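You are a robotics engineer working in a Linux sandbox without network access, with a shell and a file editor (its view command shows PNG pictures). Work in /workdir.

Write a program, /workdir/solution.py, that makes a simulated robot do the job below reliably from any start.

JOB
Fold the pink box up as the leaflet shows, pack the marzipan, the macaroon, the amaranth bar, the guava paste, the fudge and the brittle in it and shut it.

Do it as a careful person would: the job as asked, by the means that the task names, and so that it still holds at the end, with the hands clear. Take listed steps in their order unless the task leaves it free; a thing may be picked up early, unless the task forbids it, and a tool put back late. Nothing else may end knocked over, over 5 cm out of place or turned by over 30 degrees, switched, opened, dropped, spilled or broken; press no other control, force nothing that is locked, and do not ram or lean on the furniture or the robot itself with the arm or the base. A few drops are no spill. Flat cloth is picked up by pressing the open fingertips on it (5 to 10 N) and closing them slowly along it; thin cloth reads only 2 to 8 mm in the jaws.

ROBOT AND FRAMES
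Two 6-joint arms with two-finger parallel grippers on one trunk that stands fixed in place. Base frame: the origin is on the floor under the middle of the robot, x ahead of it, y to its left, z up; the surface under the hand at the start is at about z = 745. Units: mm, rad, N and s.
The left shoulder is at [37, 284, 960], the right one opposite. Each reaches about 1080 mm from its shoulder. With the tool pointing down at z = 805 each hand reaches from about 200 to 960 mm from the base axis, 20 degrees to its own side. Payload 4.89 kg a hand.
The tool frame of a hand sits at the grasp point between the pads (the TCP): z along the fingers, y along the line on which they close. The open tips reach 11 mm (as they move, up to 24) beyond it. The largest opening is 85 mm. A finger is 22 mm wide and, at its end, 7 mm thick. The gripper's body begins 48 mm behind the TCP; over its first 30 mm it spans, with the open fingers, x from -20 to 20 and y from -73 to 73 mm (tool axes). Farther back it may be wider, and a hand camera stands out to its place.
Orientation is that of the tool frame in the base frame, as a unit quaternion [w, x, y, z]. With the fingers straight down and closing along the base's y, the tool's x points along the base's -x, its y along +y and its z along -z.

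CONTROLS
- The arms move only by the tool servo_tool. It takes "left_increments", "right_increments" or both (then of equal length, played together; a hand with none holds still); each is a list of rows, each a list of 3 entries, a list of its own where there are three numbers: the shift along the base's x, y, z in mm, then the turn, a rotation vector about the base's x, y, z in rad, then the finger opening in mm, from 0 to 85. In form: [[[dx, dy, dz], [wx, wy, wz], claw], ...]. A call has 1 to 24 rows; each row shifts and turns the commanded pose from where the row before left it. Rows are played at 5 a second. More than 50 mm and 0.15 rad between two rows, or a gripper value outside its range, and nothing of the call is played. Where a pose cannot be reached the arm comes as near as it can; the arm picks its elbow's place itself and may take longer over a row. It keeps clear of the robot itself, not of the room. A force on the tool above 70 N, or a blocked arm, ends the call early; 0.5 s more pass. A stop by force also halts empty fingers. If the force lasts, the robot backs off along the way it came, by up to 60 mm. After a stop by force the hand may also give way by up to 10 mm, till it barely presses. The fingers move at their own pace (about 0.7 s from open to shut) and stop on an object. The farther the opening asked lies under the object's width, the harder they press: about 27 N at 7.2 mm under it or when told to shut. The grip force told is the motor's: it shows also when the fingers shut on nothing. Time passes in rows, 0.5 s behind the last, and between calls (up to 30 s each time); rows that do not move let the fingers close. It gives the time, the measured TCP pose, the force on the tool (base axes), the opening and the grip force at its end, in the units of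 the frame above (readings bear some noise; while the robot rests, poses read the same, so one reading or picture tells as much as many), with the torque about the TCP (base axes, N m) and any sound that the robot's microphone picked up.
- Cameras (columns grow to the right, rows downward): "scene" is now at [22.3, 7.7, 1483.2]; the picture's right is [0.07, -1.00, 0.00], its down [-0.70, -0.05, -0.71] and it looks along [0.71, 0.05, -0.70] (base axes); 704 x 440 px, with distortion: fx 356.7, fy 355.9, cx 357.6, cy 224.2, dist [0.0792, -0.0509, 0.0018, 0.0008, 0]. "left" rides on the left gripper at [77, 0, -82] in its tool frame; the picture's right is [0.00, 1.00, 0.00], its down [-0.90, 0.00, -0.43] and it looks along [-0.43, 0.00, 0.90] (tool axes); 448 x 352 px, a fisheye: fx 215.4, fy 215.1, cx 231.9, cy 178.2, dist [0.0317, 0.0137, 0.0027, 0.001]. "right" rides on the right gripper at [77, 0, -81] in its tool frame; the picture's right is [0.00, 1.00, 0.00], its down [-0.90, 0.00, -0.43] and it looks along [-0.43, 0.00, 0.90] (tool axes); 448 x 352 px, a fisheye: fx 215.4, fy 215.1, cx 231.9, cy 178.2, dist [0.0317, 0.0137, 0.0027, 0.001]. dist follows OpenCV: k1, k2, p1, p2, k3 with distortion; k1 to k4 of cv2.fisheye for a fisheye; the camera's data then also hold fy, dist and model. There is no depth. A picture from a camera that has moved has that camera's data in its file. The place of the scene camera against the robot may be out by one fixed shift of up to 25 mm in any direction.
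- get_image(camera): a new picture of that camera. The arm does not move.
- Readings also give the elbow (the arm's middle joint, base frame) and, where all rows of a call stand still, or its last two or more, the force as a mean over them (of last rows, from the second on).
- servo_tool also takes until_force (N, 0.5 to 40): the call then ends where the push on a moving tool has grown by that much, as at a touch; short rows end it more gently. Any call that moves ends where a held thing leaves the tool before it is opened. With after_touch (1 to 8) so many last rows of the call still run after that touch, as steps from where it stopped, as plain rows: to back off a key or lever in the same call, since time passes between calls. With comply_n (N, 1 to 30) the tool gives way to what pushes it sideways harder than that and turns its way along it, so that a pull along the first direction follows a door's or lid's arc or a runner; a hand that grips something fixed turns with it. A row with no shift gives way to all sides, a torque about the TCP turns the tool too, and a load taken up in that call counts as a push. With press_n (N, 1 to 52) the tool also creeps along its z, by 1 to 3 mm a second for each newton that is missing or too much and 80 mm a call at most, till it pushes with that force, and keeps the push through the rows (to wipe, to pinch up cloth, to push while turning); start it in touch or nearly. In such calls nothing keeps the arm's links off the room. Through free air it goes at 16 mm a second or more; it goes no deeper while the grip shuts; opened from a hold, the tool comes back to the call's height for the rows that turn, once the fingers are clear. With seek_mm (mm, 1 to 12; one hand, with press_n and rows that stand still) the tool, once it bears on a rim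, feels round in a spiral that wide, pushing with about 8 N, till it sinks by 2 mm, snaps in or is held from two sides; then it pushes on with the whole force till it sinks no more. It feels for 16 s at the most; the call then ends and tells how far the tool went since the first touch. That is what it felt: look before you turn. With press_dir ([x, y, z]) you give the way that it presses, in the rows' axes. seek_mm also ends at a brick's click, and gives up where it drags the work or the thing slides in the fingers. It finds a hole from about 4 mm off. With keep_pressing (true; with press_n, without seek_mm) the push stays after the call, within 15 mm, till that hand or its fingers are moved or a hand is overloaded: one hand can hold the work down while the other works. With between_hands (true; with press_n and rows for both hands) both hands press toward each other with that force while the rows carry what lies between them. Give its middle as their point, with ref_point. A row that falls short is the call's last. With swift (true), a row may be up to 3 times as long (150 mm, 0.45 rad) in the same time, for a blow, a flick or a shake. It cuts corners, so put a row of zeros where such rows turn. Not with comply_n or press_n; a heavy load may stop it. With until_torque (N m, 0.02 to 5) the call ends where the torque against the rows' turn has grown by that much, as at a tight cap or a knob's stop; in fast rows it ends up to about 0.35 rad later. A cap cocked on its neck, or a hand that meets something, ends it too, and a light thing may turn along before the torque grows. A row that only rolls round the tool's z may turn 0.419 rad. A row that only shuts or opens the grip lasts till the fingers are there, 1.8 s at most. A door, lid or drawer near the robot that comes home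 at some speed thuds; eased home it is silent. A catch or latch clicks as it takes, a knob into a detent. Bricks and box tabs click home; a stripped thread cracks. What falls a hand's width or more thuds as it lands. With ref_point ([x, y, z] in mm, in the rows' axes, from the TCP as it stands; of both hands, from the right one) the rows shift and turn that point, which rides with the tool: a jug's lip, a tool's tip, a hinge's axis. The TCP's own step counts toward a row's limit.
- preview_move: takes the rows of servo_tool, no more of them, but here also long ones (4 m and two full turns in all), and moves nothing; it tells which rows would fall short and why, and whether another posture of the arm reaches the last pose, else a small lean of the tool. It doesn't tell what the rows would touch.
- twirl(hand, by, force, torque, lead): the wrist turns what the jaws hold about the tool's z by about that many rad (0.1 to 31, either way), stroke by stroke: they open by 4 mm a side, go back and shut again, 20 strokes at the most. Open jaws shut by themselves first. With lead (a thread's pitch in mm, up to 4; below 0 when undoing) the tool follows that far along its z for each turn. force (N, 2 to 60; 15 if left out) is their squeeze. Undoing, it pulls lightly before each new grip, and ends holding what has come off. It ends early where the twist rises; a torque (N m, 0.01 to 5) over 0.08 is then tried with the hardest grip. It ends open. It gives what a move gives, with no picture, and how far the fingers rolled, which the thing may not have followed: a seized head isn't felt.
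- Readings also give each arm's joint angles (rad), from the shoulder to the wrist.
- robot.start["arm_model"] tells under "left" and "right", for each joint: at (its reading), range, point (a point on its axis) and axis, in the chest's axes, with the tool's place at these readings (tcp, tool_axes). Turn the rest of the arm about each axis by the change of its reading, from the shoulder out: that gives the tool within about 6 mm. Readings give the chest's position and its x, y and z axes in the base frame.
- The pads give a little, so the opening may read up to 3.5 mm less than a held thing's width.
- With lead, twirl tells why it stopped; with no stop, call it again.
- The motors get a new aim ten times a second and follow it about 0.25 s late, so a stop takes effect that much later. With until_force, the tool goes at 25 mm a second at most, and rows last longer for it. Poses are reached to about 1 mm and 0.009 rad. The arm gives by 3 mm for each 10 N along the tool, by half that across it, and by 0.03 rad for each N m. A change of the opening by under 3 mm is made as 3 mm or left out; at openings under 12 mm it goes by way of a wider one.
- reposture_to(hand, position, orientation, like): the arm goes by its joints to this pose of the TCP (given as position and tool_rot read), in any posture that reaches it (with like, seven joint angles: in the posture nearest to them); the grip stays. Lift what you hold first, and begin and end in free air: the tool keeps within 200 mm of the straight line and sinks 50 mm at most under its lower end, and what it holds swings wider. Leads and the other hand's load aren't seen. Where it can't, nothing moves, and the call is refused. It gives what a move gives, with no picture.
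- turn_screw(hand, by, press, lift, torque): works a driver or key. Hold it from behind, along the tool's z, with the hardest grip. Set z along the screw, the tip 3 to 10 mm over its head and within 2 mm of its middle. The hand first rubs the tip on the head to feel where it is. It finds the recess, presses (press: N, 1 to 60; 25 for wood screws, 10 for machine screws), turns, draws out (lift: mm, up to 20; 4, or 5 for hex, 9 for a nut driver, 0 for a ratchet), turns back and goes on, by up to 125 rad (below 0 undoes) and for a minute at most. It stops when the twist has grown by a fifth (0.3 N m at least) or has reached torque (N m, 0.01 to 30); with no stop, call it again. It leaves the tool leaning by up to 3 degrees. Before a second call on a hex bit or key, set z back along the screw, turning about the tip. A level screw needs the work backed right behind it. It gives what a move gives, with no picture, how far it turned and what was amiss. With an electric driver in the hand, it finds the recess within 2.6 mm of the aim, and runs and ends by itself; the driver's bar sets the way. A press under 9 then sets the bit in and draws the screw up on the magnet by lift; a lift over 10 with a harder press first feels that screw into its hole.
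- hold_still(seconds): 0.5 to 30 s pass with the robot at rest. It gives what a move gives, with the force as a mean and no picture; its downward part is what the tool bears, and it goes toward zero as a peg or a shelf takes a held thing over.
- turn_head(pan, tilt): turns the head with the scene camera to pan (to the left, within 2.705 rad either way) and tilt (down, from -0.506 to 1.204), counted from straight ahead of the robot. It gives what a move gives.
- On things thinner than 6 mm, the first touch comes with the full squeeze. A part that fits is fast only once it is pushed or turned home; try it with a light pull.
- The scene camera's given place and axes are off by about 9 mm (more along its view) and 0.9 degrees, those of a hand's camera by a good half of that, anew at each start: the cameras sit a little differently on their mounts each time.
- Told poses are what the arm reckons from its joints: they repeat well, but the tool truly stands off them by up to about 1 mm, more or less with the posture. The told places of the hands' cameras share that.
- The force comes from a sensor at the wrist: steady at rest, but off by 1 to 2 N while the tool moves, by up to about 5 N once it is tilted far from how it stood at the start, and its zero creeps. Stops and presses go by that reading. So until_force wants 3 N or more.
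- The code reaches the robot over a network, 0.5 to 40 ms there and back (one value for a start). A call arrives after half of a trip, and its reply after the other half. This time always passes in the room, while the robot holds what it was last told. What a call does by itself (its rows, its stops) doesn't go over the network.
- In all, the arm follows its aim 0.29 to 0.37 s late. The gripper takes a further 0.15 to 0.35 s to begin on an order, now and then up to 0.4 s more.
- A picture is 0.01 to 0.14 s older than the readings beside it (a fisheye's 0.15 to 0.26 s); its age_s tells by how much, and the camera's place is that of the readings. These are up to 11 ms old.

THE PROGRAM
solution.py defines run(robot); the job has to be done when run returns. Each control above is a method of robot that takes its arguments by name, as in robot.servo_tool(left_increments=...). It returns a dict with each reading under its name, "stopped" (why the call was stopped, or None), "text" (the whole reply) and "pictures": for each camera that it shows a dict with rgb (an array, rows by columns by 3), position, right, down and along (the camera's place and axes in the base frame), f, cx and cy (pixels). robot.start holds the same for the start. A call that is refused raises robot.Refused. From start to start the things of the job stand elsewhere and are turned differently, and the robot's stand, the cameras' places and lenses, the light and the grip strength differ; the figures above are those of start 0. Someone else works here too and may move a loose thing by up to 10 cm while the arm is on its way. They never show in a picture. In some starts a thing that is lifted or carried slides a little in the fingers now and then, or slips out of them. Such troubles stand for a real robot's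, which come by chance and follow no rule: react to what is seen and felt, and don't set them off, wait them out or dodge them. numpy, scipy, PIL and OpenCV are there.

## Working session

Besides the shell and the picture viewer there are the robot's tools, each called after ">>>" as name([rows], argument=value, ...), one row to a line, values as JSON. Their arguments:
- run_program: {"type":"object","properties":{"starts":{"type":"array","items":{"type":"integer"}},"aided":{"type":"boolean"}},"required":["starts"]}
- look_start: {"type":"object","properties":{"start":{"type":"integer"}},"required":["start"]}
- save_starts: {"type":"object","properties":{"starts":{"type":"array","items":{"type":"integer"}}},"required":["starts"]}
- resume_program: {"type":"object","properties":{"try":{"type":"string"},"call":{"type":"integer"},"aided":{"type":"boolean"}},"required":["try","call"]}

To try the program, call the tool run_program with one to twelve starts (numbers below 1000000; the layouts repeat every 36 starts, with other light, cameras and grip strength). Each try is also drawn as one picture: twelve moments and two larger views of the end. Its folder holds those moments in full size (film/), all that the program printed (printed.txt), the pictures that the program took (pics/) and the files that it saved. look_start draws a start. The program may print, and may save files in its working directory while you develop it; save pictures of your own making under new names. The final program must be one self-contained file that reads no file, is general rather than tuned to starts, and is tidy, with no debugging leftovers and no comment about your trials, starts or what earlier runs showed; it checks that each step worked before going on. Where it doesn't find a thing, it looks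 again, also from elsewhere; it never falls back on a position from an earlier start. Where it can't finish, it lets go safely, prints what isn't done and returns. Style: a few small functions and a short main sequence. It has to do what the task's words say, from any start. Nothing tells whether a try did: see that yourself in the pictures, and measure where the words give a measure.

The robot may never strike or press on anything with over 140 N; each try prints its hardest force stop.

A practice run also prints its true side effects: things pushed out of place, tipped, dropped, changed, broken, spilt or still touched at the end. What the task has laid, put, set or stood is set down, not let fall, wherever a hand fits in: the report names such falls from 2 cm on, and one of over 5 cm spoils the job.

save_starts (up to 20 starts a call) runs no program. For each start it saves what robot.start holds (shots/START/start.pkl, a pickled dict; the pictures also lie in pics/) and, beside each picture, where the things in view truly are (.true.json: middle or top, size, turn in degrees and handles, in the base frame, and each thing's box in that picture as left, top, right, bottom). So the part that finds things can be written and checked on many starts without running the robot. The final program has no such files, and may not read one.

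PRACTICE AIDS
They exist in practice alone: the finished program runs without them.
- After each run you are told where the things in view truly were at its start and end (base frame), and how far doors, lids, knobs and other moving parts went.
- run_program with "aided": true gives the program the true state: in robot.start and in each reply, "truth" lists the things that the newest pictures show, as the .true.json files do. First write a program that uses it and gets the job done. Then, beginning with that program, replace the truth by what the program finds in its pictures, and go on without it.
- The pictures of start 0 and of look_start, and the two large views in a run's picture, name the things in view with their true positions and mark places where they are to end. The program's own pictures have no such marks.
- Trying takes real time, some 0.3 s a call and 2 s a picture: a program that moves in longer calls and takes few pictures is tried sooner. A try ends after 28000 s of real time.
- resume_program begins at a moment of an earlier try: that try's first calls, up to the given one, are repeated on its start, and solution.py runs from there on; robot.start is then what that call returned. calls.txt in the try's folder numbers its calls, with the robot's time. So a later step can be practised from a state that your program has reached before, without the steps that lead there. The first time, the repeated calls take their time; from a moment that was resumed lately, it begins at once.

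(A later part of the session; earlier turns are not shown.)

```bash
cd /workdir; cat runs/026_start56/log.txt | cut -c1-150; for s in 77 113; do echo == $s; grep -v "^   sweets" runs/026_start$s/log.txt | sed -E 's/stopped in row ([0-9]+).*held thing.*/held-left row \1/' | cut -c1-100; done
```

```text
   NOTE ["left joints allow a turn about the tool's z of: [2.967, -2.967]", "right joints allow a turn about the tool's z of: [2.793, -3.142]"]
   NOTE ["left joints allow a turn about the tool's z of: [2.967, -2.967]", "right joints allow a turn about the tool's z of: [2.793, -3.142]"]
[3.9] LOOK [848.8 338.6 -15.9] q0.34 err [ 2.8 -5.4  1.1] box 846 344 y-17 
   NOTE ["left joints allow a turn about the tool's z of: [2.793, -3.142]", "right joints allow a turn about the tool's z of: [2.967, -2.967]"]
[8.0] LOOK [848.4 338.2 -16.1] q0.35 err [ 2.4 -5.8  0.9] box 846 344 y-17 
   NOTE ["left joints allow a turn about the tool's z of: [3.142, -2.967]", "right joints allow a turn about the tool's z of: [2.618, -3.316]"]
[13.5] LOOK [848.5 338.1 -16.2] q0.33 err [ 2.5 -5.9  0.8] box 846 344 y-17 
   NOTE ["left joints allow a turn about the tool's z of: [3.142, -2.967]"]
   NOTE ["right joints allow a turn about the tool's z of: [2.618, -3.316]"]
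== 77
   NOTE ["right joints allow a turn about the tool's z of: [2.967, -3.142]"]
   NOTE ["right joints allow a turn about the tool's z of: [2.967, -3.142]"]
   NOTE ["right joints allow a turn about the tool's z of: [2.793, -3.142]"]
   NOTE ["right joints allow a turn about the tool's z of: [2.793, -3.142]"]
   NOTE ["right joints allow a turn about the tool's z of: [2.967, -3.142]"]
   NOTE ["right joints allow a turn about the tool's z of: [2.967, -3.142]"]
   NOTE ["right joints allow a turn about the tool's z of: [2.967, -3.142]"]
   NOTE ["right joints allow a turn about the tool's z of: [2.967, -3.142]"]
   STOPPED held-left row 1
   NOTE ["right joints allow a turn about the tool's z of: [2.967, -3.142]"]
   NOTE ["right joints allow a turn about the tool's z of: [2.967, -3.142]"]
   NOTE ["right joints allow a turn about the tool's z of: [2.967, -3.142]"]
   NOTE ["right joints allow a turn about the tool's z of: [2.967, -3.142]"]
guava [-3] 29.3/2.3 29.3/2.7 up 29.3/2.7 z775
   NOTE ["right joints allow a turn about the tool's z of: [2.967, -3.142]"]
   NOTE ["right joints allow a turn about the tool's z of: [2.967, -3.142]"]
   NOTE ["right joints allow a turn about the tool's z of: [2.967, -3.142]"]
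   NOTE ["right joints allow a turn about the tool's z of: [2.967, -3.142]"]
   NOTE ["right joints allow a turn about the tool's z of: [2.967, -3.142]"]
guava [2, -3] 34.1/0.0 27.9/4.5 27.9/4.1 up 27.9/4.5 z775
   NOTE ["right joints allow a turn about the tool's z of: [2.967, -3.142]"]
   NOTE ["right joints allow a turn about the tool's z of: [2.967, -3.142]"]
   NOTE ["right joints allow a turn about the tool's z of: [2.967, -3.142]"]
   NOTE ["right joints allow a turn about the tool's z of: [2.967, -3.142]"]
guava [-2] 29.9/1.3 29.9/2.2 up 29.9/1.3 z775
   NOTE ["right joints allow a turn about the tool's z of: [2.967, -3.142]"]
   NOTE ["right joints allow a turn about the tool's z of: [2.967, -3.142]"]
   NOTE ["right joints allow a turn about the tool's z of: [2.967, -3.142]"]
   NOTE ["right joints allow a turn about the tool's z of: [2.967, -3.142]"]
guava [-3] 29.7/1.7 29.7/1.7 up 29.7/1.8
   NOTE ["right joints allow a turn about the tool's z of: [2.967, -3.142]"]
   NOTE ["right joints allow a turn about the tool's z of: [2.967, -3.142]"]
   NOTE ["right joints allow a turn about the tool's z of: [2.967, -3.142]"]
   NOTE ["right joints allow a turn about the tool's z of: [2.967, -3.142]"]
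   NOTE ["right joints allow a turn about the tool's z of: [2.967, -3.142]"]
guava [2, -3] 34.3/0.1 28.4/2.4 28.8/2.8 up 28.8/2.8
   NOTE ["right joints allow a turn about the tool's z of: [2.967, -3.142]"]
   NOTE ["right joints allow a turn about the tool's z of: [2.967, -3.142]"]
   NOTE ["right joints allow a turn about the tool's z of: [2.967, -3.142]"]
   NOTE ["right joints allow a turn about the tool's z of: [2.967, -3.142]"]
guava [-2] 29.3/2.5 28.8/2.4 up 28.8/2.9
   NOTE ["right joints allow a turn about the tool's z of: [2.967, -3.142]"]
   NOTE ["right joints allow a turn about the tool's z of: [2.967, -3.142]"]
   NOTE ["right joints allow a turn about the tool's z of: [2.967, -3.142]"]
   NOTE ["right joints allow a turn about the tool's z of: [2.967, -3.142]"]
guava [-3] 29.7/2.0 29.7/2.4 up 29.7/2.2
   NOTE ["right joints allow a turn about the tool's z of: [2.967, -3.142]"]
   NOTE ["right joints allow a turn about the tool's z of: [2.967, -3.142]"]
   NOTE ["right joints allow a turn about the tool's z of: [2.967, -3.142]"]
   NOTE ["right joints allow a turn about the tool's z of: [2.967, -3.142]"]
   NOTE ["right joints allow a turn about the tool's z of: [2.967, -3.142]"]
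guava [2, -3] 34.3/0.1 28.4/3.8 28.4/4.2 up 28.4/3.4
   NOTE ["right joints allow a turn about the tool's z of: [2.967, -3.142]"]
   NOTE ["right joints allow a turn about the tool's z of: [2.967, -3.142]"]
   NOTE ["right joints allow a turn about the tool's z of: [2.967, -3.142]"]
   NOTE ["right joints allow a turn about the tool's z of: [2.967, -3.142]"]
guava [-2] 30.4/1.0 30.4/1.5 up 30.4/1.3
   NOTE ["right joints allow a turn about the tool's z of: [2.967, -3.142]"]
   NOTE ["right joints allow a turn about the tool's z of: [2.967, -3.142]"]
   NOTE ["right joints allow a turn about the tool's z of: [2.967, -3.142]"]
   NOTE ["right joints allow a turn about the tool's z of: [2.967, -3.142]"]
guava [-3] 28.4/3.6 28.4/3.9 up 28.4/3.7 z774
   NOTE ["right joints allow a turn about the tool's z of: [2.967, -3.142]"]
   NOTE ["right joints allow a turn about the tool's z of: [2.967, -3.142]"]
   NOTE ["right joints allow a turn about the tool's z of: [2.967, -3.142]"]
   NOTE ["right joints allow a turn about the tool's z of: [2.967, -3.142]"]
   STOPPED held-left row 1
   NOTE ["right joints allow a turn about the tool's z of: [2.967, -3.142]"]
   NOTE ["right joints allow a turn about the tool's z of: [2.967, -3.142]"]
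guava [2, -3] 34.1/0.0 29.7/1.9 29.7/1.9 up 29.7/1.8 z774
   NOTE ["right joints allow a turn about the tool's z of: [2.967, -3.142]"]
   NOTE ["right joints allow a turn about the tool's z of: [2.967, -3.142]"]
   NOTE ["right joints allow a turn about the tool's z of: [2.967, -3.142]"]
   NOTE ["right joints allow a turn about the tool's z of: [2.967, -3.142]"]
guava [-2] 29.3/2.5 29.3/2.4 up 29.3/2.5 z774
   NOTE ["right joints allow a turn about the tool's z of: [2.967, -3.142]"]
   NOTE ["right joints allow a turn about the tool's z of: [2.967, -3.142]"]
   NOTE ["right joints allow a turn about the tool's z of: [2.967, -3.142]"]
   NOTE ["right joints allow a turn about the tool's z of: [2.967, -3.142]"]
guava [-3] 29.7/2.1 29.7/2.2 up 29.7/2.0
   NOTE ["right joints allow a turn about the tool's z of: [2.967, -3.142]"]
   NOTE ["right joints allow a turn about the tool's z of: [2.967, -3.142]"]
   NOTE ["right joints allow a turn about the tool's z of: [2.967, -3.142]"]
   NOTE ["right joints allow a turn about the tool's z of: [2.967, -3.142]"]
   NOTE ["right joints allow a turn about the tool's z of: [2.967, -3.142]"]
guava [2, -3] 34.3/0.0 28.4/3.5 28.4/2.9 up 28.4/3.4
   NOTE ["right joints allow a turn about the tool's z of: [2.967, -3.142]"]
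   NOTE ["right joints allow a turn about the tool's z of: [2.967, -3.142]"]
   NOTE ["right joints allow a turn about the tool's z of: [2.967, -3.142]"]
   NOTE ["right joints allow a turn about the tool's z of: [2.967, -3.142]"]
guava [-2] 30.4/1.1 30.4/1.7 up 30.4/1.0
   NOTE ["right joints allow a turn about the tool's z of: [2.967, -3.142]"]
   NOTE ["right joints allow a turn about the tool's z of: [2.967, -3.142]"]
   NOTE ["right joints allow a turn about the tool's z of: [2.967, -3.142]"]
   NOTE ["right joints allow a turn about the tool's z of: [2.967, -3.142]"]
guava [-3] 28.8/2.9 28.8/2.7 up 28.8/2.6
   NOTE ["right joints allow a turn about the tool's z of: [2.967, -3.142]"]
   NOTE ["right joints allow a turn about the tool's z of: [2.967, -3.142]"]
   NOTE ["right joints allow a turn about the tool's z of: [2.967, -3.142]"]
   NOTE ["right joints allow a turn about the tool's z of: [2.967, -3.142]"]
   NOTE ["right joints allow a turn about the tool's z of: [2.967, -3.142]"]
guava [2, -3] 33.7/0.1 29.7/1.9 29.7/2.2 up 29.7/2.4
   NOTE ["right joints allow a turn about the tool's z of: [2.967, -3.142]"]
   NOTE ["right joints allow a turn about the tool's z of: [2.967, -3.142]"]
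   NOTE ["right joints allow a turn about the tool's z of: [2.967, -3.142]"]
   NOTE ["right joints allow a turn about the tool's z of: [2.967, -3.142]"]
guava [-2] 28.8/2.6 28.8/3.0 up 28.8/3.0
   NOTE ["right joints allow a turn about the tool's z of: [2.967, -3.142]"]
   NOTE ["right joints allow a turn about the tool's z of: [2.967, -3.142]"]
   NOTE ["right joints allow a turn about the tool's z of: [2.967, -3.142]"]
   NOTE ["right joints allow a turn about the tool's z of: [2.967, -3.142]"]
guava [-3] 29.3/2.1 29.3/2.2 up 29.3/2.1 z775
   NOTE ["right joints allow a turn about the tool's z of: [2.967, -3.142]"]
   NOTE ["right joints allow a turn about the tool's z of: [2.967, -3.142]"]
   NOTE ["right joints allow a turn about the tool's z of: [2.967, -3.142]"]
   NOTE ["right joints allow a turn about the tool's z of: [2.967, -3.142]"]
   NOTE ["right joints allow a turn about the tool's z of: [2.967, -3.142]"]
guava [2, -3] 34.3/0.1 27.9/3.6 27.9/4.2 up 27.9/3.5 z775
   NOTE ["right joints allow a turn about the tool's z of: [2.967, -3.142]"]
   NOTE ["right joints allow a turn about the tool's z of: [2.967, -3.142]"]
   NOTE ["right joints allow a turn about the tool's z of: [2.967, -3.142]"]
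   NOTE ["right joints allow a turn about the tool's z of: [2.967, -3.142]"]
guava [-2] 30.4/1.1 30.4/1.1 up 30.4/1.0 z775
   NOTE ["right joints allow a turn about the tool's z of: [2.967, -3.142]"]
   NOTE ["right joints allow a turn about the tool's z of: [2.967, -3.142]"]
   NOTE ["right joints allow a turn about the tool's z of: [3.142, -2.793]"]
   NOTE ["right joints allow a turn about the tool's z of: [3.142, -2.793]"]
   NOTE ["right joints allow a turn about the tool's z of: [3.142, -2.793]"]
   NOTE ["right joints allow a turn about the tool's z of: [3.142, -2.793]"]
   NOTE ["right joints allow a turn about the tool's z of: [3.142, -2.793]"]
   NOTE ["right joints allow a turn about the tool's z of: [3.142, -2.793]"]
   NOTE ["right joints allow a turn about the tool's z of: [3.142, -2.793]"]
   ASTRAY right [ 1.8 -1.3 10.2]
marzi [-3] 42.0/3.9 42.0/3.9 up 40.5/0.0 z762
   NOTE ["right joints allow a turn about the tool's z of: [3.142, -2.793]"]
   NOTE ["right joints allow a turn about the tool's z of: [3.142, -2.793]"]
   NOTE ["right joints allow a turn about the tool's z of: [3.142, -2.793]"]
   NOTE ["right joints allow a turn about the tool's z of: [3.142, -2.793]"]
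   NOTE ["right joints allow a turn about the tool's z of: [3.142, -2.793]"]
   ASTRAY right [ 2.1 -0.9  6.1]
marzi [2, -3] 45.1/0.1 40.5/0.2 40.5/0.1 up 41.1/2.9 z762
   NOTE ["right joints allow a turn about the tool's z of: [3.142, -2.793]"]
   NOTE ["right joints allow a turn about the tool's z of: [3.142, -2.793]"]
   NOTE ["right joints allow a turn about the tool's z of: [3.142, -2.793]"]
   NOTE ["right joints allow a turn about the tool's z of: [3.142, -2.793]"]
   ASTRAY right [-2.9  2.5 -1.8]
marzi [-2] 41.1/0.1 41.1/0.0 up 41.6/1.3 z762
   NOTE ["right joints allow a turn about the tool's z of: [3.142, -2.793]"]
   NOTE ["right joints allow a turn about the tool's z of: [3.142, -2.793]"]
   NOTE ["right joints allow a turn about the tool's z of: [3.142, -2.793]"]
   NOTE ["right joints allow a turn about the tool's z of: [3.142, -2.793]"]
marzi [-3] 39.6/0.0 39.6/0.1 up 39.6/0.0
   NOTE ["right joints allow a turn about the tool's z of: [3.142, -2.793]"]
   NOTE ["right joints allow a turn about the tool's z of: [3.142, -2.793]"]
   NOTE ["right joints allow a turn about the tool's z of: [3.142, -2.793]"]
   ASTRAY right [ -1.   -0.1 -13.7]
   NOTE ["right joints allow a turn about the tool's z of: [3.142, -2.793]"]
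   NOTE ["right joints allow a turn about the tool's z of: [3.142, -2.793]"]
marzi [2, -3] 44.9/0.1 39.6/0.0 39.6/0.1 up 40.0/1.3
   NOTE ["right joints allow a turn about the tool's z of: [3.142, -2.793]"]
   NOTE ["right joints allow a turn about the tool's z of: [3.142, -2.793]"]
   NOTE ["right joints allow a turn about the tool's z of: [3.142, -2.793]"]
   NOTE ["right joints allow a turn about the tool's z of: [3.142, -2.793]"]
marzi [-2] 40.7/0.0 40.7/0.0 up 40.7/0.1
   NOTE ["right joints allow a turn about the tool's z of: [3.142, -2.793]"]
   NOTE ["right joints allow a turn about the tool's z of: [3.142, -2.793]"]
   NOTE ["right joints allow a turn about the tool's z of: [3.142, -2.793]"]
   NOTE ["right joints allow a turn about the tool's z of: [3.142, -2.793]"]
marzi [-3] 39.6/0.1 39.6/0.0 up 39.6/0.0
   NOTE ["right joints allow a turn about the tool's z of: [3.142, -2.793]"]
   NOTE ["right joints allow a turn about the tool's z of: [3.142, -2.793]"]
   NOTE ["right joints allow a turn about the tool's z of: [3.142, -2.793]"]
   NOTE ["right joints allow a turn about the tool's z of: [3.142, -2.793]"]
   NOTE ["right joints allow a turn about the tool's z of: [3.142, -2.793]"]
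marzi [2, -3] 44.9/0.0 39.6/0.1 39.6/0.1 up 40.0/0.2
   NOTE ["right joints allow a turn about the tool's z of: [3.142, -2.793]"]
   NOTE ["right joints allow a turn about the tool's z of: [3.142, -2.793]"]
   NOTE ["right joints allow a turn about the tool's z of: [3.142, -2.793]"]
   NOTE ["right joints allow a turn about the tool's z of: [3.142, -2.793]"]
marzi [-2] 40.7/0.0 40.7/0.0 up 40.7/0.0
   NOTE ["right joints allow a turn about the tool's z of: [3.142, -2.793]"]
== 113
   NOTE ["right joints allow a turn about the tool's z of: [2.967, -3.142]"]
   NOTE ["right joints allow a turn about the tool's z of: [2.967, -3.142]"]
   NOTE ["right joints allow a turn about the tool's z of: [2.967, -3.142]"]
   NOTE ["right joints allow a turn about the tool's z of: [2.967, -3.142]"]
   NOTE ["right joints allow a turn about the tool's z of: [2.967, -3.142]"]
   NOTE ["right joints allow a turn about the tool's z of: [2.967, -3.142]"]
   NOTE ["right joints allow a turn about the tool's z of: [2.967, -3.142]"]
guava [-4] 29.2/2.4 29.2/1.7 up 29.2/1.7 z775
   NOTE ["right joints allow a turn about the tool's z of: [2.967, -3.142]"]
   NOTE ["right joints allow a turn about the tool's z of: [2.967, -3.142]"]
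   NOTE ["right joints allow a turn about the tool's z of: [2.967, -3.142]"]
   NOTE ["right joints allow a turn about the tool's z of: [2.967, -3.142]"]
   NOTE ["right joints allow a turn about the tool's z of: [2.967, -3.142]"]
guava [2, -4] 34.0/0.0 29.2/2.2 29.2/2.4 up 29.2/2.0 z774
   NOTE ["right joints allow a turn about the tool's z of: [2.967, -3.142]"]
   NOTE ["right joints allow a turn about the tool's z of: [2.967, -3.142]"]
   NOTE ["right joints allow a turn about the tool's z of: [2.967, -3.142]"]
   NOTE ["right joints allow a turn about the tool's z of: [2.967, -3.142]"]
guava [-5] 28.4/3.3 28.4/3.1 up 28.4/3.5 z775
   NOTE ["right joints allow a turn about the tool's z of: [2.967, -3.142]"]
   NOTE ["right joints allow a turn about the tool's z of: [2.967, -3.142]"]
   NOTE ["right joints allow a turn about the tool's z of: [2.967, -3.142]"]
   NOTE ["right joints allow a turn about the tool's z of: [2.967, -3.142]"]
guava [-4] 29.2/1.7 29.2/2.3 up 29.2/2.5
   NOTE ["right joints allow a turn about the tool's z of: [2.967, -3.142]"]
   NOTE ["right joints allow a turn about the tool's z of: [2.967, -3.142]"]
   NOTE ["right joints allow a turn about the tool's z of: [2.967, -3.142]"]
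   NOTE ["right joints allow a turn about the tool's z of: [2.967, -3.142]"]
   NOTE ["right joints allow a turn about the tool's z of: [2.967, -3.142]"]
guava [2, -4] 34.0/0.0 29.2/2.7 29.2/2.8 up 29.2/2.4
   NOTE ["right joints allow a turn about the tool's z of: [2.967, -3.142]"]
   NOTE ["right joints allow a turn about the tool's z of: [2.967, -3.142]"]
   NOTE ["right joints allow a turn about the tool's z of: [2.967, -3.142]"]
   NOTE ["right joints allow a turn about the tool's z of: [2.967, -3.142]"]
guava [-5] 28.4/3.2 28.4/3.7 up 28.4/3.8
   NOTE ["right joints allow a turn about the tool's z of: [2.967, -3.142]"]
   NOTE ["right joints allow a turn about the tool's z of: [2.967, -3.142]"]
   NOTE ["right joints allow a turn about the tool's z of: [2.967, -3.142]"]
   NOTE ["right joints allow a turn about the tool's z of: [2.967, -3.142]"]
guava [-4] 29.2/2.4 29.2/2.1 up 29.2/2.5
   NOTE ["right joints allow a turn about the tool's z of: [2.967, -3.142]"]
   NOTE ["right joints allow a turn about the tool's z of: [2.967, -3.142]"]
   NOTE ["right joints allow a turn about the tool's z of: [2.967, -3.142]"]
   NOTE ["right joints allow a turn about the tool's z of: [2.967, -3.142]"]
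   NOTE ["right joints allow a turn about the tool's z of: [2.967, -3.142]"]
guava [2, -4] 34.0/0.1 29.2/2.6 29.2/2.7 up 29.2/2.6
   NOTE ["right joints allow a turn about the tool's z of: [2.967, -3.142]"]
   NOTE ["right joints allow a turn about the tool's z of: [2.967, -3.142]"]
   NOTE ["right joints allow a turn about the tool's z of: [2.967, -3.142]"]
   NOTE ["right joints allow a turn about the tool's z of: [2.967, -3.142]"]
guava [-5] 28.4/3.3 28.4/3.7 up 28.4/3.5
   NOTE ["right joints allow a turn about the tool's z of: [2.967, -3.142]"]
   NOTE ["right joints allow a turn about the tool's z of: [2.967, -3.142]"]
   NOTE ["right joints allow a turn about the tool's z of: [2.967, -3.142]"]
   NOTE ["right joints allow a turn about the tool's z of: [2.967, -3.142]"]
guava [-4] 29.2/2.0 29.2/2.5 up 29.2/2.6 z775
   NOTE ["right joints allow a turn about the tool's z of: [2.967, -3.142]"]
   NOTE ["right joints allow a turn about the tool's z of: [2.967, -3.142]"]
   NOTE ["right joints allow a turn about the tool's z of: [2.967, -3.142]"]
   NOTE ["right joints allow a turn about the tool's z of: [2.967, -3.142]"]
   NOTE ["right joints allow a turn about the tool's z of: [2.967, -3.142]"]
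guava [2, -4] 34.0/0.0 29.2/2.5 29.2/2.9 up 29.2/2.5 z775
   NOTE ["right joints allow a turn about the tool's z of: [2.967, -3.142]"]
   NOTE ["right joints allow a turn about the tool's z of: [2.967, -3.142]"]
   NOTE ["right joints allow a turn about the tool's z of: [2.967, -3.142]"]
   NOTE ["right joints allow a turn about the tool's z of: [2.967, -3.142]"]
guava [-5] 28.4/3.4 28.4/3.0 up 28.4/3.0 z774
   NOTE ["right joints allow a turn about the tool's z of: [2.967, -3.142]"]
   NOTE ["right joints allow a turn about the tool's z of: [2.967, -3.142]"]
   NOTE ["right joints allow a turn about the tool's z of: [2.967, -3.142]"]
   NOTE ["right joints allow a turn about the tool's z of: [2.967, -3.142]"]
guava [-4] 29.2/2.4 29.2/2.6 up 29.2/2.0
   NOTE ["right joints allow a turn about the tool's z of: [2.967, -3.142]"]
   NOTE ["right joints allow a turn about the tool's z of: [2.967, -3.142]"]
   NOTE ["right joints allow a turn about the tool's z of: [2.967, -3.142]"]
   NOTE ["right joints allow a turn about the tool's z of: [2.967, -3.142]"]
   NOTE ["right joints allow a turn about the tool's z of: [2.967, -3.142]"]
guava [2, -4] 34.0/0.0 29.2/2.3 29.2/2.3 up 29.2/2.4
   NOTE ["right joints allow a turn about the tool's z of: [2.967, -3.142]"]
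   NOTE ["right joints allow a turn about the tool's z of: [2.967, -3.142]"]
   NOTE ["right joints allow a turn about the tool's z of: [2.967, -3.142]"]
   NOTE ["right joints allow a turn about the tool's z of: [2.967, -3.142]"]
guava [-5] 28.4/2.8 28.4/3.1 up 28.4/3.4
   NOTE ["right joints allow a turn about the tool's z of: [2.967, -3.142]"]
   NOTE ["right joints allow a turn about the tool's z of: [2.967, -3.142]"]
   NOTE ["right joints allow a turn about the tool's z of: [2.967, -3.142]"]
   NOTE ["right joints allow a turn about the tool's z of: [2.967, -3.142]"]
guava [-4] 29.2/2.3 29.2/2.1 up 29.2/2.3
   NOTE ["right joints allow a turn about the tool's z of: [2.967, -3.142]"]
   NOTE ["right joints allow a turn about the tool's z of: [2.967, -3.142]"]
   NOTE ["right joints allow a turn about the tool's z of: [2.967, -3.142]"]
   NOTE ["right joints allow a turn about the tool's z of: [2.967, -3.142]"]
   NOTE ["right joints allow a turn about the tool's z of: [2.967, -3.142]"]
guava [2, -4] 34.0/0.1 29.2/2.6 29.2/2.4 up 29.2/1.8
   NOTE ["right joints allow a turn about the tool's z of: [2.967, -3.142]"]
   NOTE ["right joints allow a turn about the tool's z of: [2.967, -3.142]"]
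   NOTE ["right joints allow a turn about the tool's z of: [2.967, -3.142]"]
   NOTE ["right joints allow a turn about the tool's z of: [2.967, -3.142]"]
guava [-5] 28.4/2.9 28.4/3.5 up 28.4/3.6
   NOTE ["right joints allow a turn about the tool's z of: [2.967, -3.142]"]
   NOTE ["right joints allow a turn about the tool's z of: [2.967, -3.142]"]
   NOTE ["right joints allow a turn about the tool's z of: [2.967, -3.142]"]
   NOTE ["right joints allow a turn about the tool's z of: [2.967, -3.142]"]
guava [-4] 29.2/2.1 29.2/1.8 up 29.2/2.1 z775
   NOTE ["right joints allow a turn about the tool's z of: [2.967, -3.142]"]
   NOTE ["right joints allow a turn about the tool's z of: [2.967, -3.142]"]
   NOTE ["right joints allow a turn about the tool's z of: [2.967, -3.142]"]
   NOTE ["right joints allow a turn about the tool's z of: [2.967, -3.142]"]
   NOTE ["right joints allow a turn about the tool's z of: [2.967, -3.142]"]
guava [2, -4] 34.0/0.2 29.2/2.5 29.2/2.3 up 29.2/2.3 z775
   NOTE ["right joints allow a turn about the tool's z of: [2.967, -3.142]"]
   NOTE ["right joints allow a turn about the tool's z of: [2.967, -3.142]"]
   NOTE ["right joints allow a turn about the tool's z of: [2.967, -3.142]"]
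   NOTE ["right joints allow a turn about the tool's z of: [2.967, -3.142]"]
guava [-5] 28.4/2.8 28.4/2.7 up 28.4/3.1 z771
   NOTE ["right joints allow a turn about the tool's z of: [2.967, -3.142]"]
   NOTE ["right joints allow a turn about the tool's z of: [2.967, -3.142]"]
   NOTE ["right joints allow a turn about the tool's z of: [3.142, -2.793]"]
   NOTE ["right joints allow a turn about the tool's z of: [3.142, -2.793]"]
   NOTE ["right joints allow a turn about the tool's z of: [3.142, -2.793]"]
   NOTE ["right joints allow a turn about the tool's z of: [3.142, -2.793]"]
   NOTE ["right joints allow a turn about the tool's z of: [3.142, -2.793]"]
   NOTE ["right joints allow a turn about the tool's z of: [3.142, -2.793]"]
   NOTE ["right joints allow a turn about the tool's z of: [3.142, -2.793]"]
marzi [-4] 41.2/3.5 41.2/3.7 up 41.2/4.3 z774
   NOTE ["right joints allow a turn about the tool's z of: [3.142, -2.793]"]
   NOTE ["right joints allow a turn about the tool's z of: [3.142, -2.793]"]
   NOTE ["right joints allow a turn about the tool's z of: [3.142, -2.793]"]
   NOTE ["right joints allow a turn about the tool's z of: [3.142, -2.793]"]
   NOTE ["right joints allow a turn about the tool's z of: [3.142, -2.793]"]
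marzi [2, -4] 44.8/0.0 40.8/4.8 40.8/4.8 up 40.8/5.0 z774
   NOTE ["right joints allow a turn about the tool's z of: [3.142, -2.793]"]
   NOTE ["right joints allow a turn about the tool's z of: [3.142, -2.793]"]
   NOTE ["right joints allow a turn about the tool's z of: [3.142, -2.793]"]
   NOTE ["right joints allow a turn about the tool's z of: [3.142, -2.793]"]
marzi [-5] 40.8/4.6 40.8/5.1 up 40.8/4.6 z774
   NOTE ["right joints allow a turn about the tool's z of: [3.142, -2.793]"]
   NOTE ["right joints allow a turn about the tool's z of: [3.142, -2.793]"]
   NOTE ["right joints allow a turn about the tool's z of: [3.142, -2.793]"]
   NOTE ["right joints allow a turn about the tool's z of: [3.142, -2.793]"]
marzi [-4] 41.2/4.0 41.2/3.7 up 41.2/4.5
   NOTE ["right joints allow a turn about the tool's z of: [3.142, -2.793]"]
   NOTE ["right joints allow a turn about the tool's z of: [3.142, -2.793]"]
   NOTE ["right joints allow a turn about the tool's z of: [3.142, -2.793]"]
   NOTE ["right joints allow a turn about the tool's z of: [3.142, -2.793]"]
   NOTE ["right joints allow a turn about the tool's z of: [3.142, -2.793]"]
marzi [2, -4] 44.8/0.1 40.8/4.5 40.8/4.6 up 40.8/5.0
   NOTE ["right joints allow a turn about the tool's z of: [3.142, -2.793]"]
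   NOTE ["right joints allow a turn about the tool's z of: [3.142, -2.793]"]
   NOTE ["right joints allow a turn about the tool's z of: [3.142, -2.793]"]
   NOTE ["right joints allow a turn about the tool's z of: [3.142, -2.793]"]
marzi [-5] 40.8/5.1 40.8/4.7 up 40.8/5.3
   NOTE ["right joints allow a turn about the tool's z of: [3.142, -2.793]"]
   NOTE ["right joints allow a turn about the tool's z of: [3.142, -2.793]"]
   NOTE ["right joints allow a turn about the tool's z of: [3.142, -2.793]"]
   NOTE ["right joints allow a turn about the tool's z of: [3.142, -2.793]"]
marzi [-4] 41.2/3.8 41.2/4.0 up 41.2/2.7
   NOTE ["right joints allow a turn about the tool's z of: [3.142, -2.793]"]
   NOTE ["right joints allow a turn about the tool's z of: [3.142, -2.793]"]
   NOTE ["right joints allow a turn about the tool's z of: [3.142, -2.793]"]
   NOTE ["right joints allow a turn about the tool's z of: [3.142, -2.793]"]
   NOTE ["right joints allow a turn about the tool's z of: [3.142, -2.793]"]
marzi [2, -4] 44.8/0.0 40.8/4.5 40.8/4.7 up 40.8/4.8
   NOTE ["right joints allow a turn about the tool's z of: [3.142, -2.793]"]
   NOTE ["right joints allow a turn about the tool's z of: [3.142, -2.793]"]
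   NOTE ["right joints allow a turn about the tool's z of: [3.142, -2.793]"]
   NOTE ["right joints allow a turn about the tool's z of: [3.142, -2.793]"]
marzi [-5] 40.8/5.2 40.8/5.0 up 40.8/5.1
   NOTE ["right joints allow a turn about the tool's z of: [3.142, -2.793]"]
```

View /workdir/runs/026_start38/film.png

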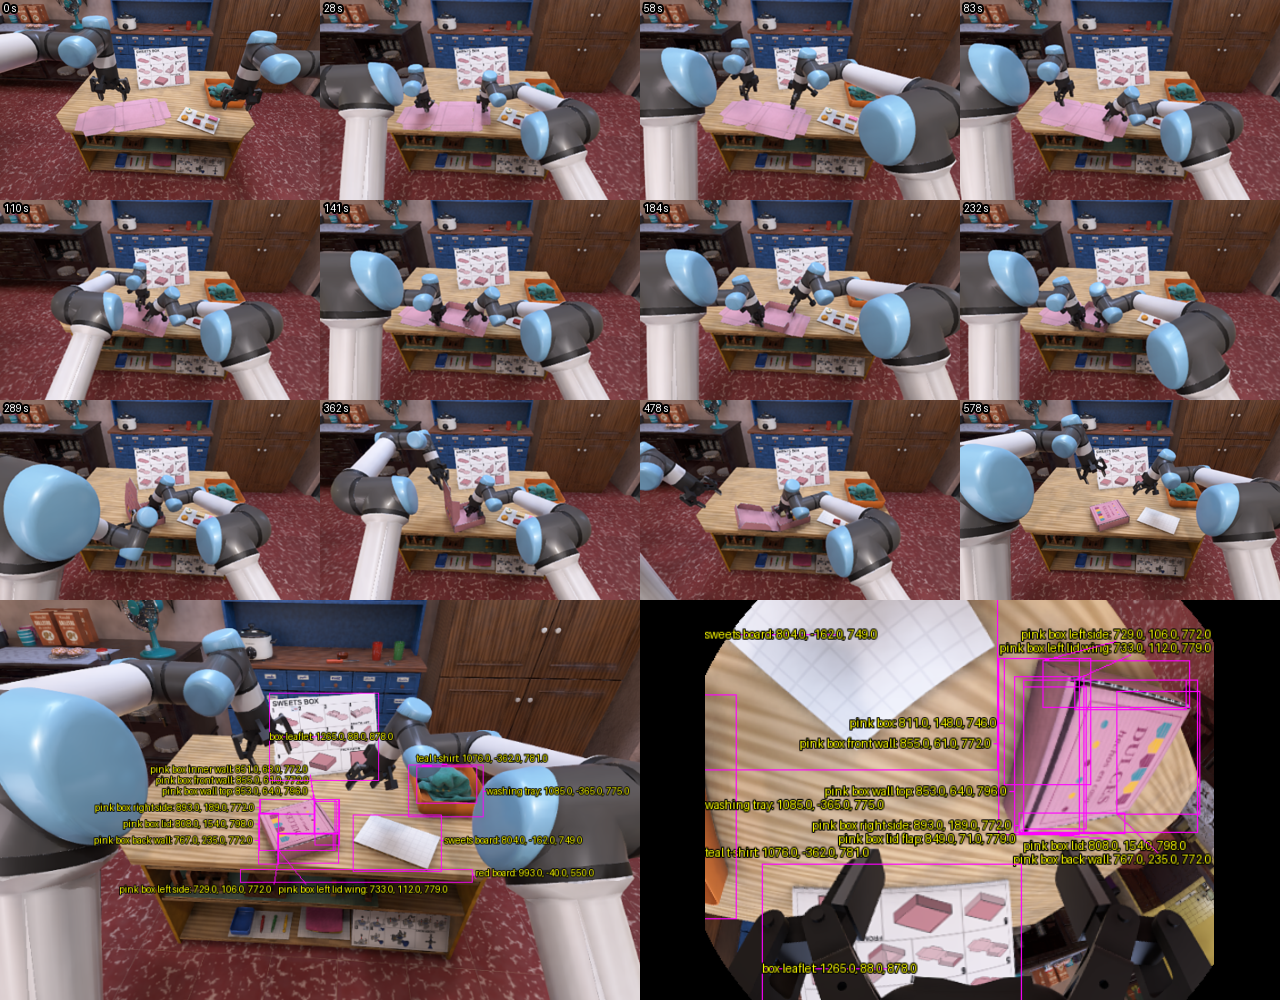

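```bash
cd /workdir && cat mk && wc -l src/*.py && cat src/a_core.py
```

```text
#!/bin/bash
# mk [extra file] : dev build ;  mk final : tidy build
cd /workdir
if [ "$1" = final ]; then cat src/a_core.py src/b_see.py src/b_sweets.py src/b_eyes.py src/c_job.py | grep -v '#dev$' > solution.py
else cat src/a_core.py src/b_see.py src/b_sweets.py src/b_eyes.py src/c_job.py src/z_dev.py $1 > solution.py; fi
  205 src/a_core.py
  104 src/b_eyes.py
  182 src/b_see.py
   31 src/b_see_aided.py
   62 src/b_sweets.py
  582 src/c_job.py
   20 src/x_grip.py
   55 src/z_dev.py
 1241 total
"""Fold the pink box, pack the six sweets in it and shut it.

Lengths are in mm and angles in degrees. The box frame has its origin on the table under the
middle of the floor, Y toward the lid, Z up, and X toward the side that is far from the robot.
"""
import re
from contextlib import suppress

import cv2
import numpy as np
from scipy.ndimage import gaussian_filter
from scipy.signal import fftconvolve
from scipy.spatial.transform import Rotation

LEFT, RIGHT = HANDS = ("left", "right")
EX, EY, UP = np.eye(3)
DOWN = np.diag([-1.0, 1.0, -1.0])       # fingers down, closing along y, camera toward -x
STAY = (None, None)                     # a waypoint that only lets time pass
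TABLE_Z = 745.0
STIFFNESS = 2.6                         # N per mm of an arm that pushes down
SHOULDER = {LEFT: np.array([60.0, 420.0]), RIGHT: np.array([60.0, -420.0])}


class Failed(Exception):
    """A step that did not work."""


# ---------------------------------------------------------------- geometry

def vec(*values):
    return np.array(values, float)


def sin(angle):
    return np.sin(np.radians(angle))


def cos(angle):
    return np.cos(np.radians(angle))


def heading(v):
    return np.degrees(np.arctan2(v[1], v[0]))


def wrap(angle, period=360):
    return (angle + period / 2) % period - period / 2


def rx(a):
    return np.array([[1, 0, 0], [0, cos(a), -sin(a)], [0, sin(a), cos(a)]])


def ry(a):
    return np.array([[cos(a), 0, sin(a)], [0, 1, 0], [-sin(a), 0, cos(a)]])


def rz(a):
    return np.array([[cos(a), -sin(a), 0], [sin(a), cos(a), 0], [0, 0, 1]])


def tip(gap, finger=0, edge=0):
    """A point at the fingers' ends in the tool frame: between them, or on the pad of finger +-1."""
    reach = np.interp(gap, [0, 20, 40, 60, 73, 85], [24.1, 24.3, 22.6, 19.1, 15.6, 11.2])
    return vec(edge, finger * gap / 2, reach)


def dip(turn, gap):
    """How far the fingers' lowest corner lies under the point between their ends."""
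    return 11 * abs(turn[2, 0]) + max(gap / 2, 4) * abs(turn[2, 1])


# ---------------------------------------------------------------- moving the arms

class Arms:
    """Moves the hands through waypoints (point, orientation, opening, spot of the tool that goes
    to the point), given in the working frame. None keeps what was there before."""

    def __init__(self, robot):
        self.robot, self.last, self.clicks, self.pressing = robot, robot.start, 0, {}
        self.aim = {hand: self.pose(hand) for hand in HANDS}
        self.claw = {hand: min(85.0, self.gap(hand)) for hand in HANDS}
        self.set_frame((0, 0, 0))

    def set_frame(self, place):
        self.origin, self.axes = vec(place[0], place[1], TABLE_Z), rz(place[2])

    def pose(self, hand):
        w, x, y, z = self.last[hand + "_tool_rot"]
        return vec(*self.last[hand + "_position"]), Rotation.from_quat([x, y, z, w]).as_matrix()

    def gap(self, hand):
        return max(0.0, self.last[hand + "_finger_gap"])

    def force(self, hand):
        return self.axes.T @ self.last[hand + "_force"]

    def height(self, hand):
        position, turn = self.pose(hand)
        return (position + turn @ tip(self.gap(hand)))[2] - TABLE_Z

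    def holds_sweet(self):
        return 20 < self.gap(RIGHT) < 56 and self.last["right_finger_force"] > 0.8

    def note(self, reply):
        self.last = reply
        self.clicks += sum(line.count("click") for line in reply["text"].splitlines() if "heard" in line)
        trace(self, reply)  #dev

    def wait(self, seconds):
        self.note(self.robot.hold_still(seconds=seconds))

    def settle(self, hand):
        """Takes the pose that the hand rests at as the one that it was told."""
        self.wait(0.5)
        self.aim[hand] = self.pose(hand)

    def poses(self, hand, way, step, turn):
        """Cuts waypoints into poses that lie one row apart."""
        (position, rot), claw, out = self.aim[hand], self.claw[hand], []
        for point, orient, gap, spot in (tuple(w) + (None,) * (4 - len(w)) for w in way):
            claw = claw if gap is None else float(gap)
            rot2 = rot if orient is None else self.axes @ orient
            spot = tip(claw) if spot is None else spot
            position2 = position if point is None else self.origin + self.axes @ point - rot2 @ spot
            shift, swing = position2 - position, Rotation.from_matrix(rot2 @ rot.T).as_rotvec()
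            count = max(1, int(np.ceil(max(np.linalg.norm(shift) / step, np.linalg.norm(swing) / turn))))
            out += [(position + shift * k, Rotation.from_rotvec(swing * k).as_matrix() @ rot, claw)
                    for k in np.arange(1, count + 1) / count]
            position, rot = position2, rot2
        return out

    def rows(self, hand, poses):
        out = []
        for position, rot, claw in poses:
            shift = position - self.aim[hand][0]
            swing = Rotation.from_matrix(rot @ self.aim[hand][1].T).as_rotvec()
            shift *= min(1, 49.9 / (np.linalg.norm(shift) + 1e-9))
            swing *= min(1, 0.149 / (np.linalg.norm(swing) + 1e-9))
            out.append([shift.tolist(), swing.tolist(), claw])
            self.aim[hand] = self.aim[hand][0] + shift, Rotation.from_rotvec(swing).as_matrix() @ self.aim[hand][1]
            self.claw[hand] = claw
        return out

    def move(self, ways, step=45.0, turn=0.14, **options):
        """Plays the ways of one or both hands; tells whether a touch ended them."""
        plan = {hand: self.poses(hand, way, step, turn) for hand, way in ways.items()}
        length = max(len(poses) for poses in plan.values())
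        plan = {hand: poses + poses[-1:] * (length - len(poses)) for hand, poses in plan.items()}
        done = resumed = 0
        while done < length:
            rows = {hand + "_increments": self.rows(hand, poses[done:done + 24]) for hand, poses in plan.items()}
            self.note(self.robot.servo_tool(**rows, **options))
            why = self.last["stopped"]
            if not why:
                done += 24
                continue
            self.aim.update({hand: self.pose(hand) for hand in plan})
            row = re.search(r"row (\d+)", why)
            if "held thing" in why and row and resumed < 6:     # card that slides off a pad counts as that
                done, resumed = done + int(row.group(1)) - 1, resumed + 1
            elif "until_force" in options:
                return True
            else:
                raise Failed("an arm was stopped: " + why)
        for hand in plan:
            astray = np.linalg.norm(self.pose(hand)[0] - self.aim[hand][0])
            if astray > 4 and np.linalg.norm(self.force(hand)) < 3 and "press_n" not in options:
                say("   ASTRAY", hand, (self.pose(hand)[0] - self.aim[hand][0]).round(1))  #dev
                self.settle(hand)
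        return False

    def go(self, hand, *way, **options):
        return self.move({hand: way}, **options)

    def shift(self, hand, by, **options):
        point = self.axes.T @ (self.aim[hand][0] - self.origin) + by
        return self.go(hand, (point, None, None, vec(0, 0, 0)), **options)

    def grip(self, hand, gap):
        self.go(hand, (None, None, gap))

    def press(self, hand, newtons, way=-UP, rows=3, **options):
        self.go(hand, *[STAY] * rows, press_n=newtons, press_dir=(self.axes @ way).tolist(), **options)

    def bear_down(self, hand, newtons):
        """Keeps a hand that touches the work pressing on it while the other one moves."""
        self.shift(hand, -UP * newtons / 3.1, step=6)
        self.press(hand, newtons, keep_pressing=True)
        self.pressing[hand] = newtons

    def touch_down(self, spots, newtons):
        """Brings hands from free air onto these spots; tells how much higher each would push with the given force."""
        self.move({hand: [(point + UP * 10, *rest), STAY, STAY] for hand, (point, *rest) in spots.items()})
        free = {hand: self.force(hand)[2] for hand in spots}
        self.move({hand: [spot, STAY, STAY] for hand, spot in spots.items()}, step=6)
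        return {hand: np.clip((self.force(hand)[2] - free[hand] - newtons) / STIFFNESS, -5, 5) for hand in spots}

    def let_go(self, hand, height=100):
        """Frees a hand from what it holds or presses on, and lifts it to at least this height."""
        self.pressing.pop(hand, None)
        if 1.5 < self.gap(hand) < 56:
            self.grip(hand, self.gap(hand) + 28)
        self.shift(hand, UP * max(20, height - self.height(hand)))
        self.settle(hand)
```

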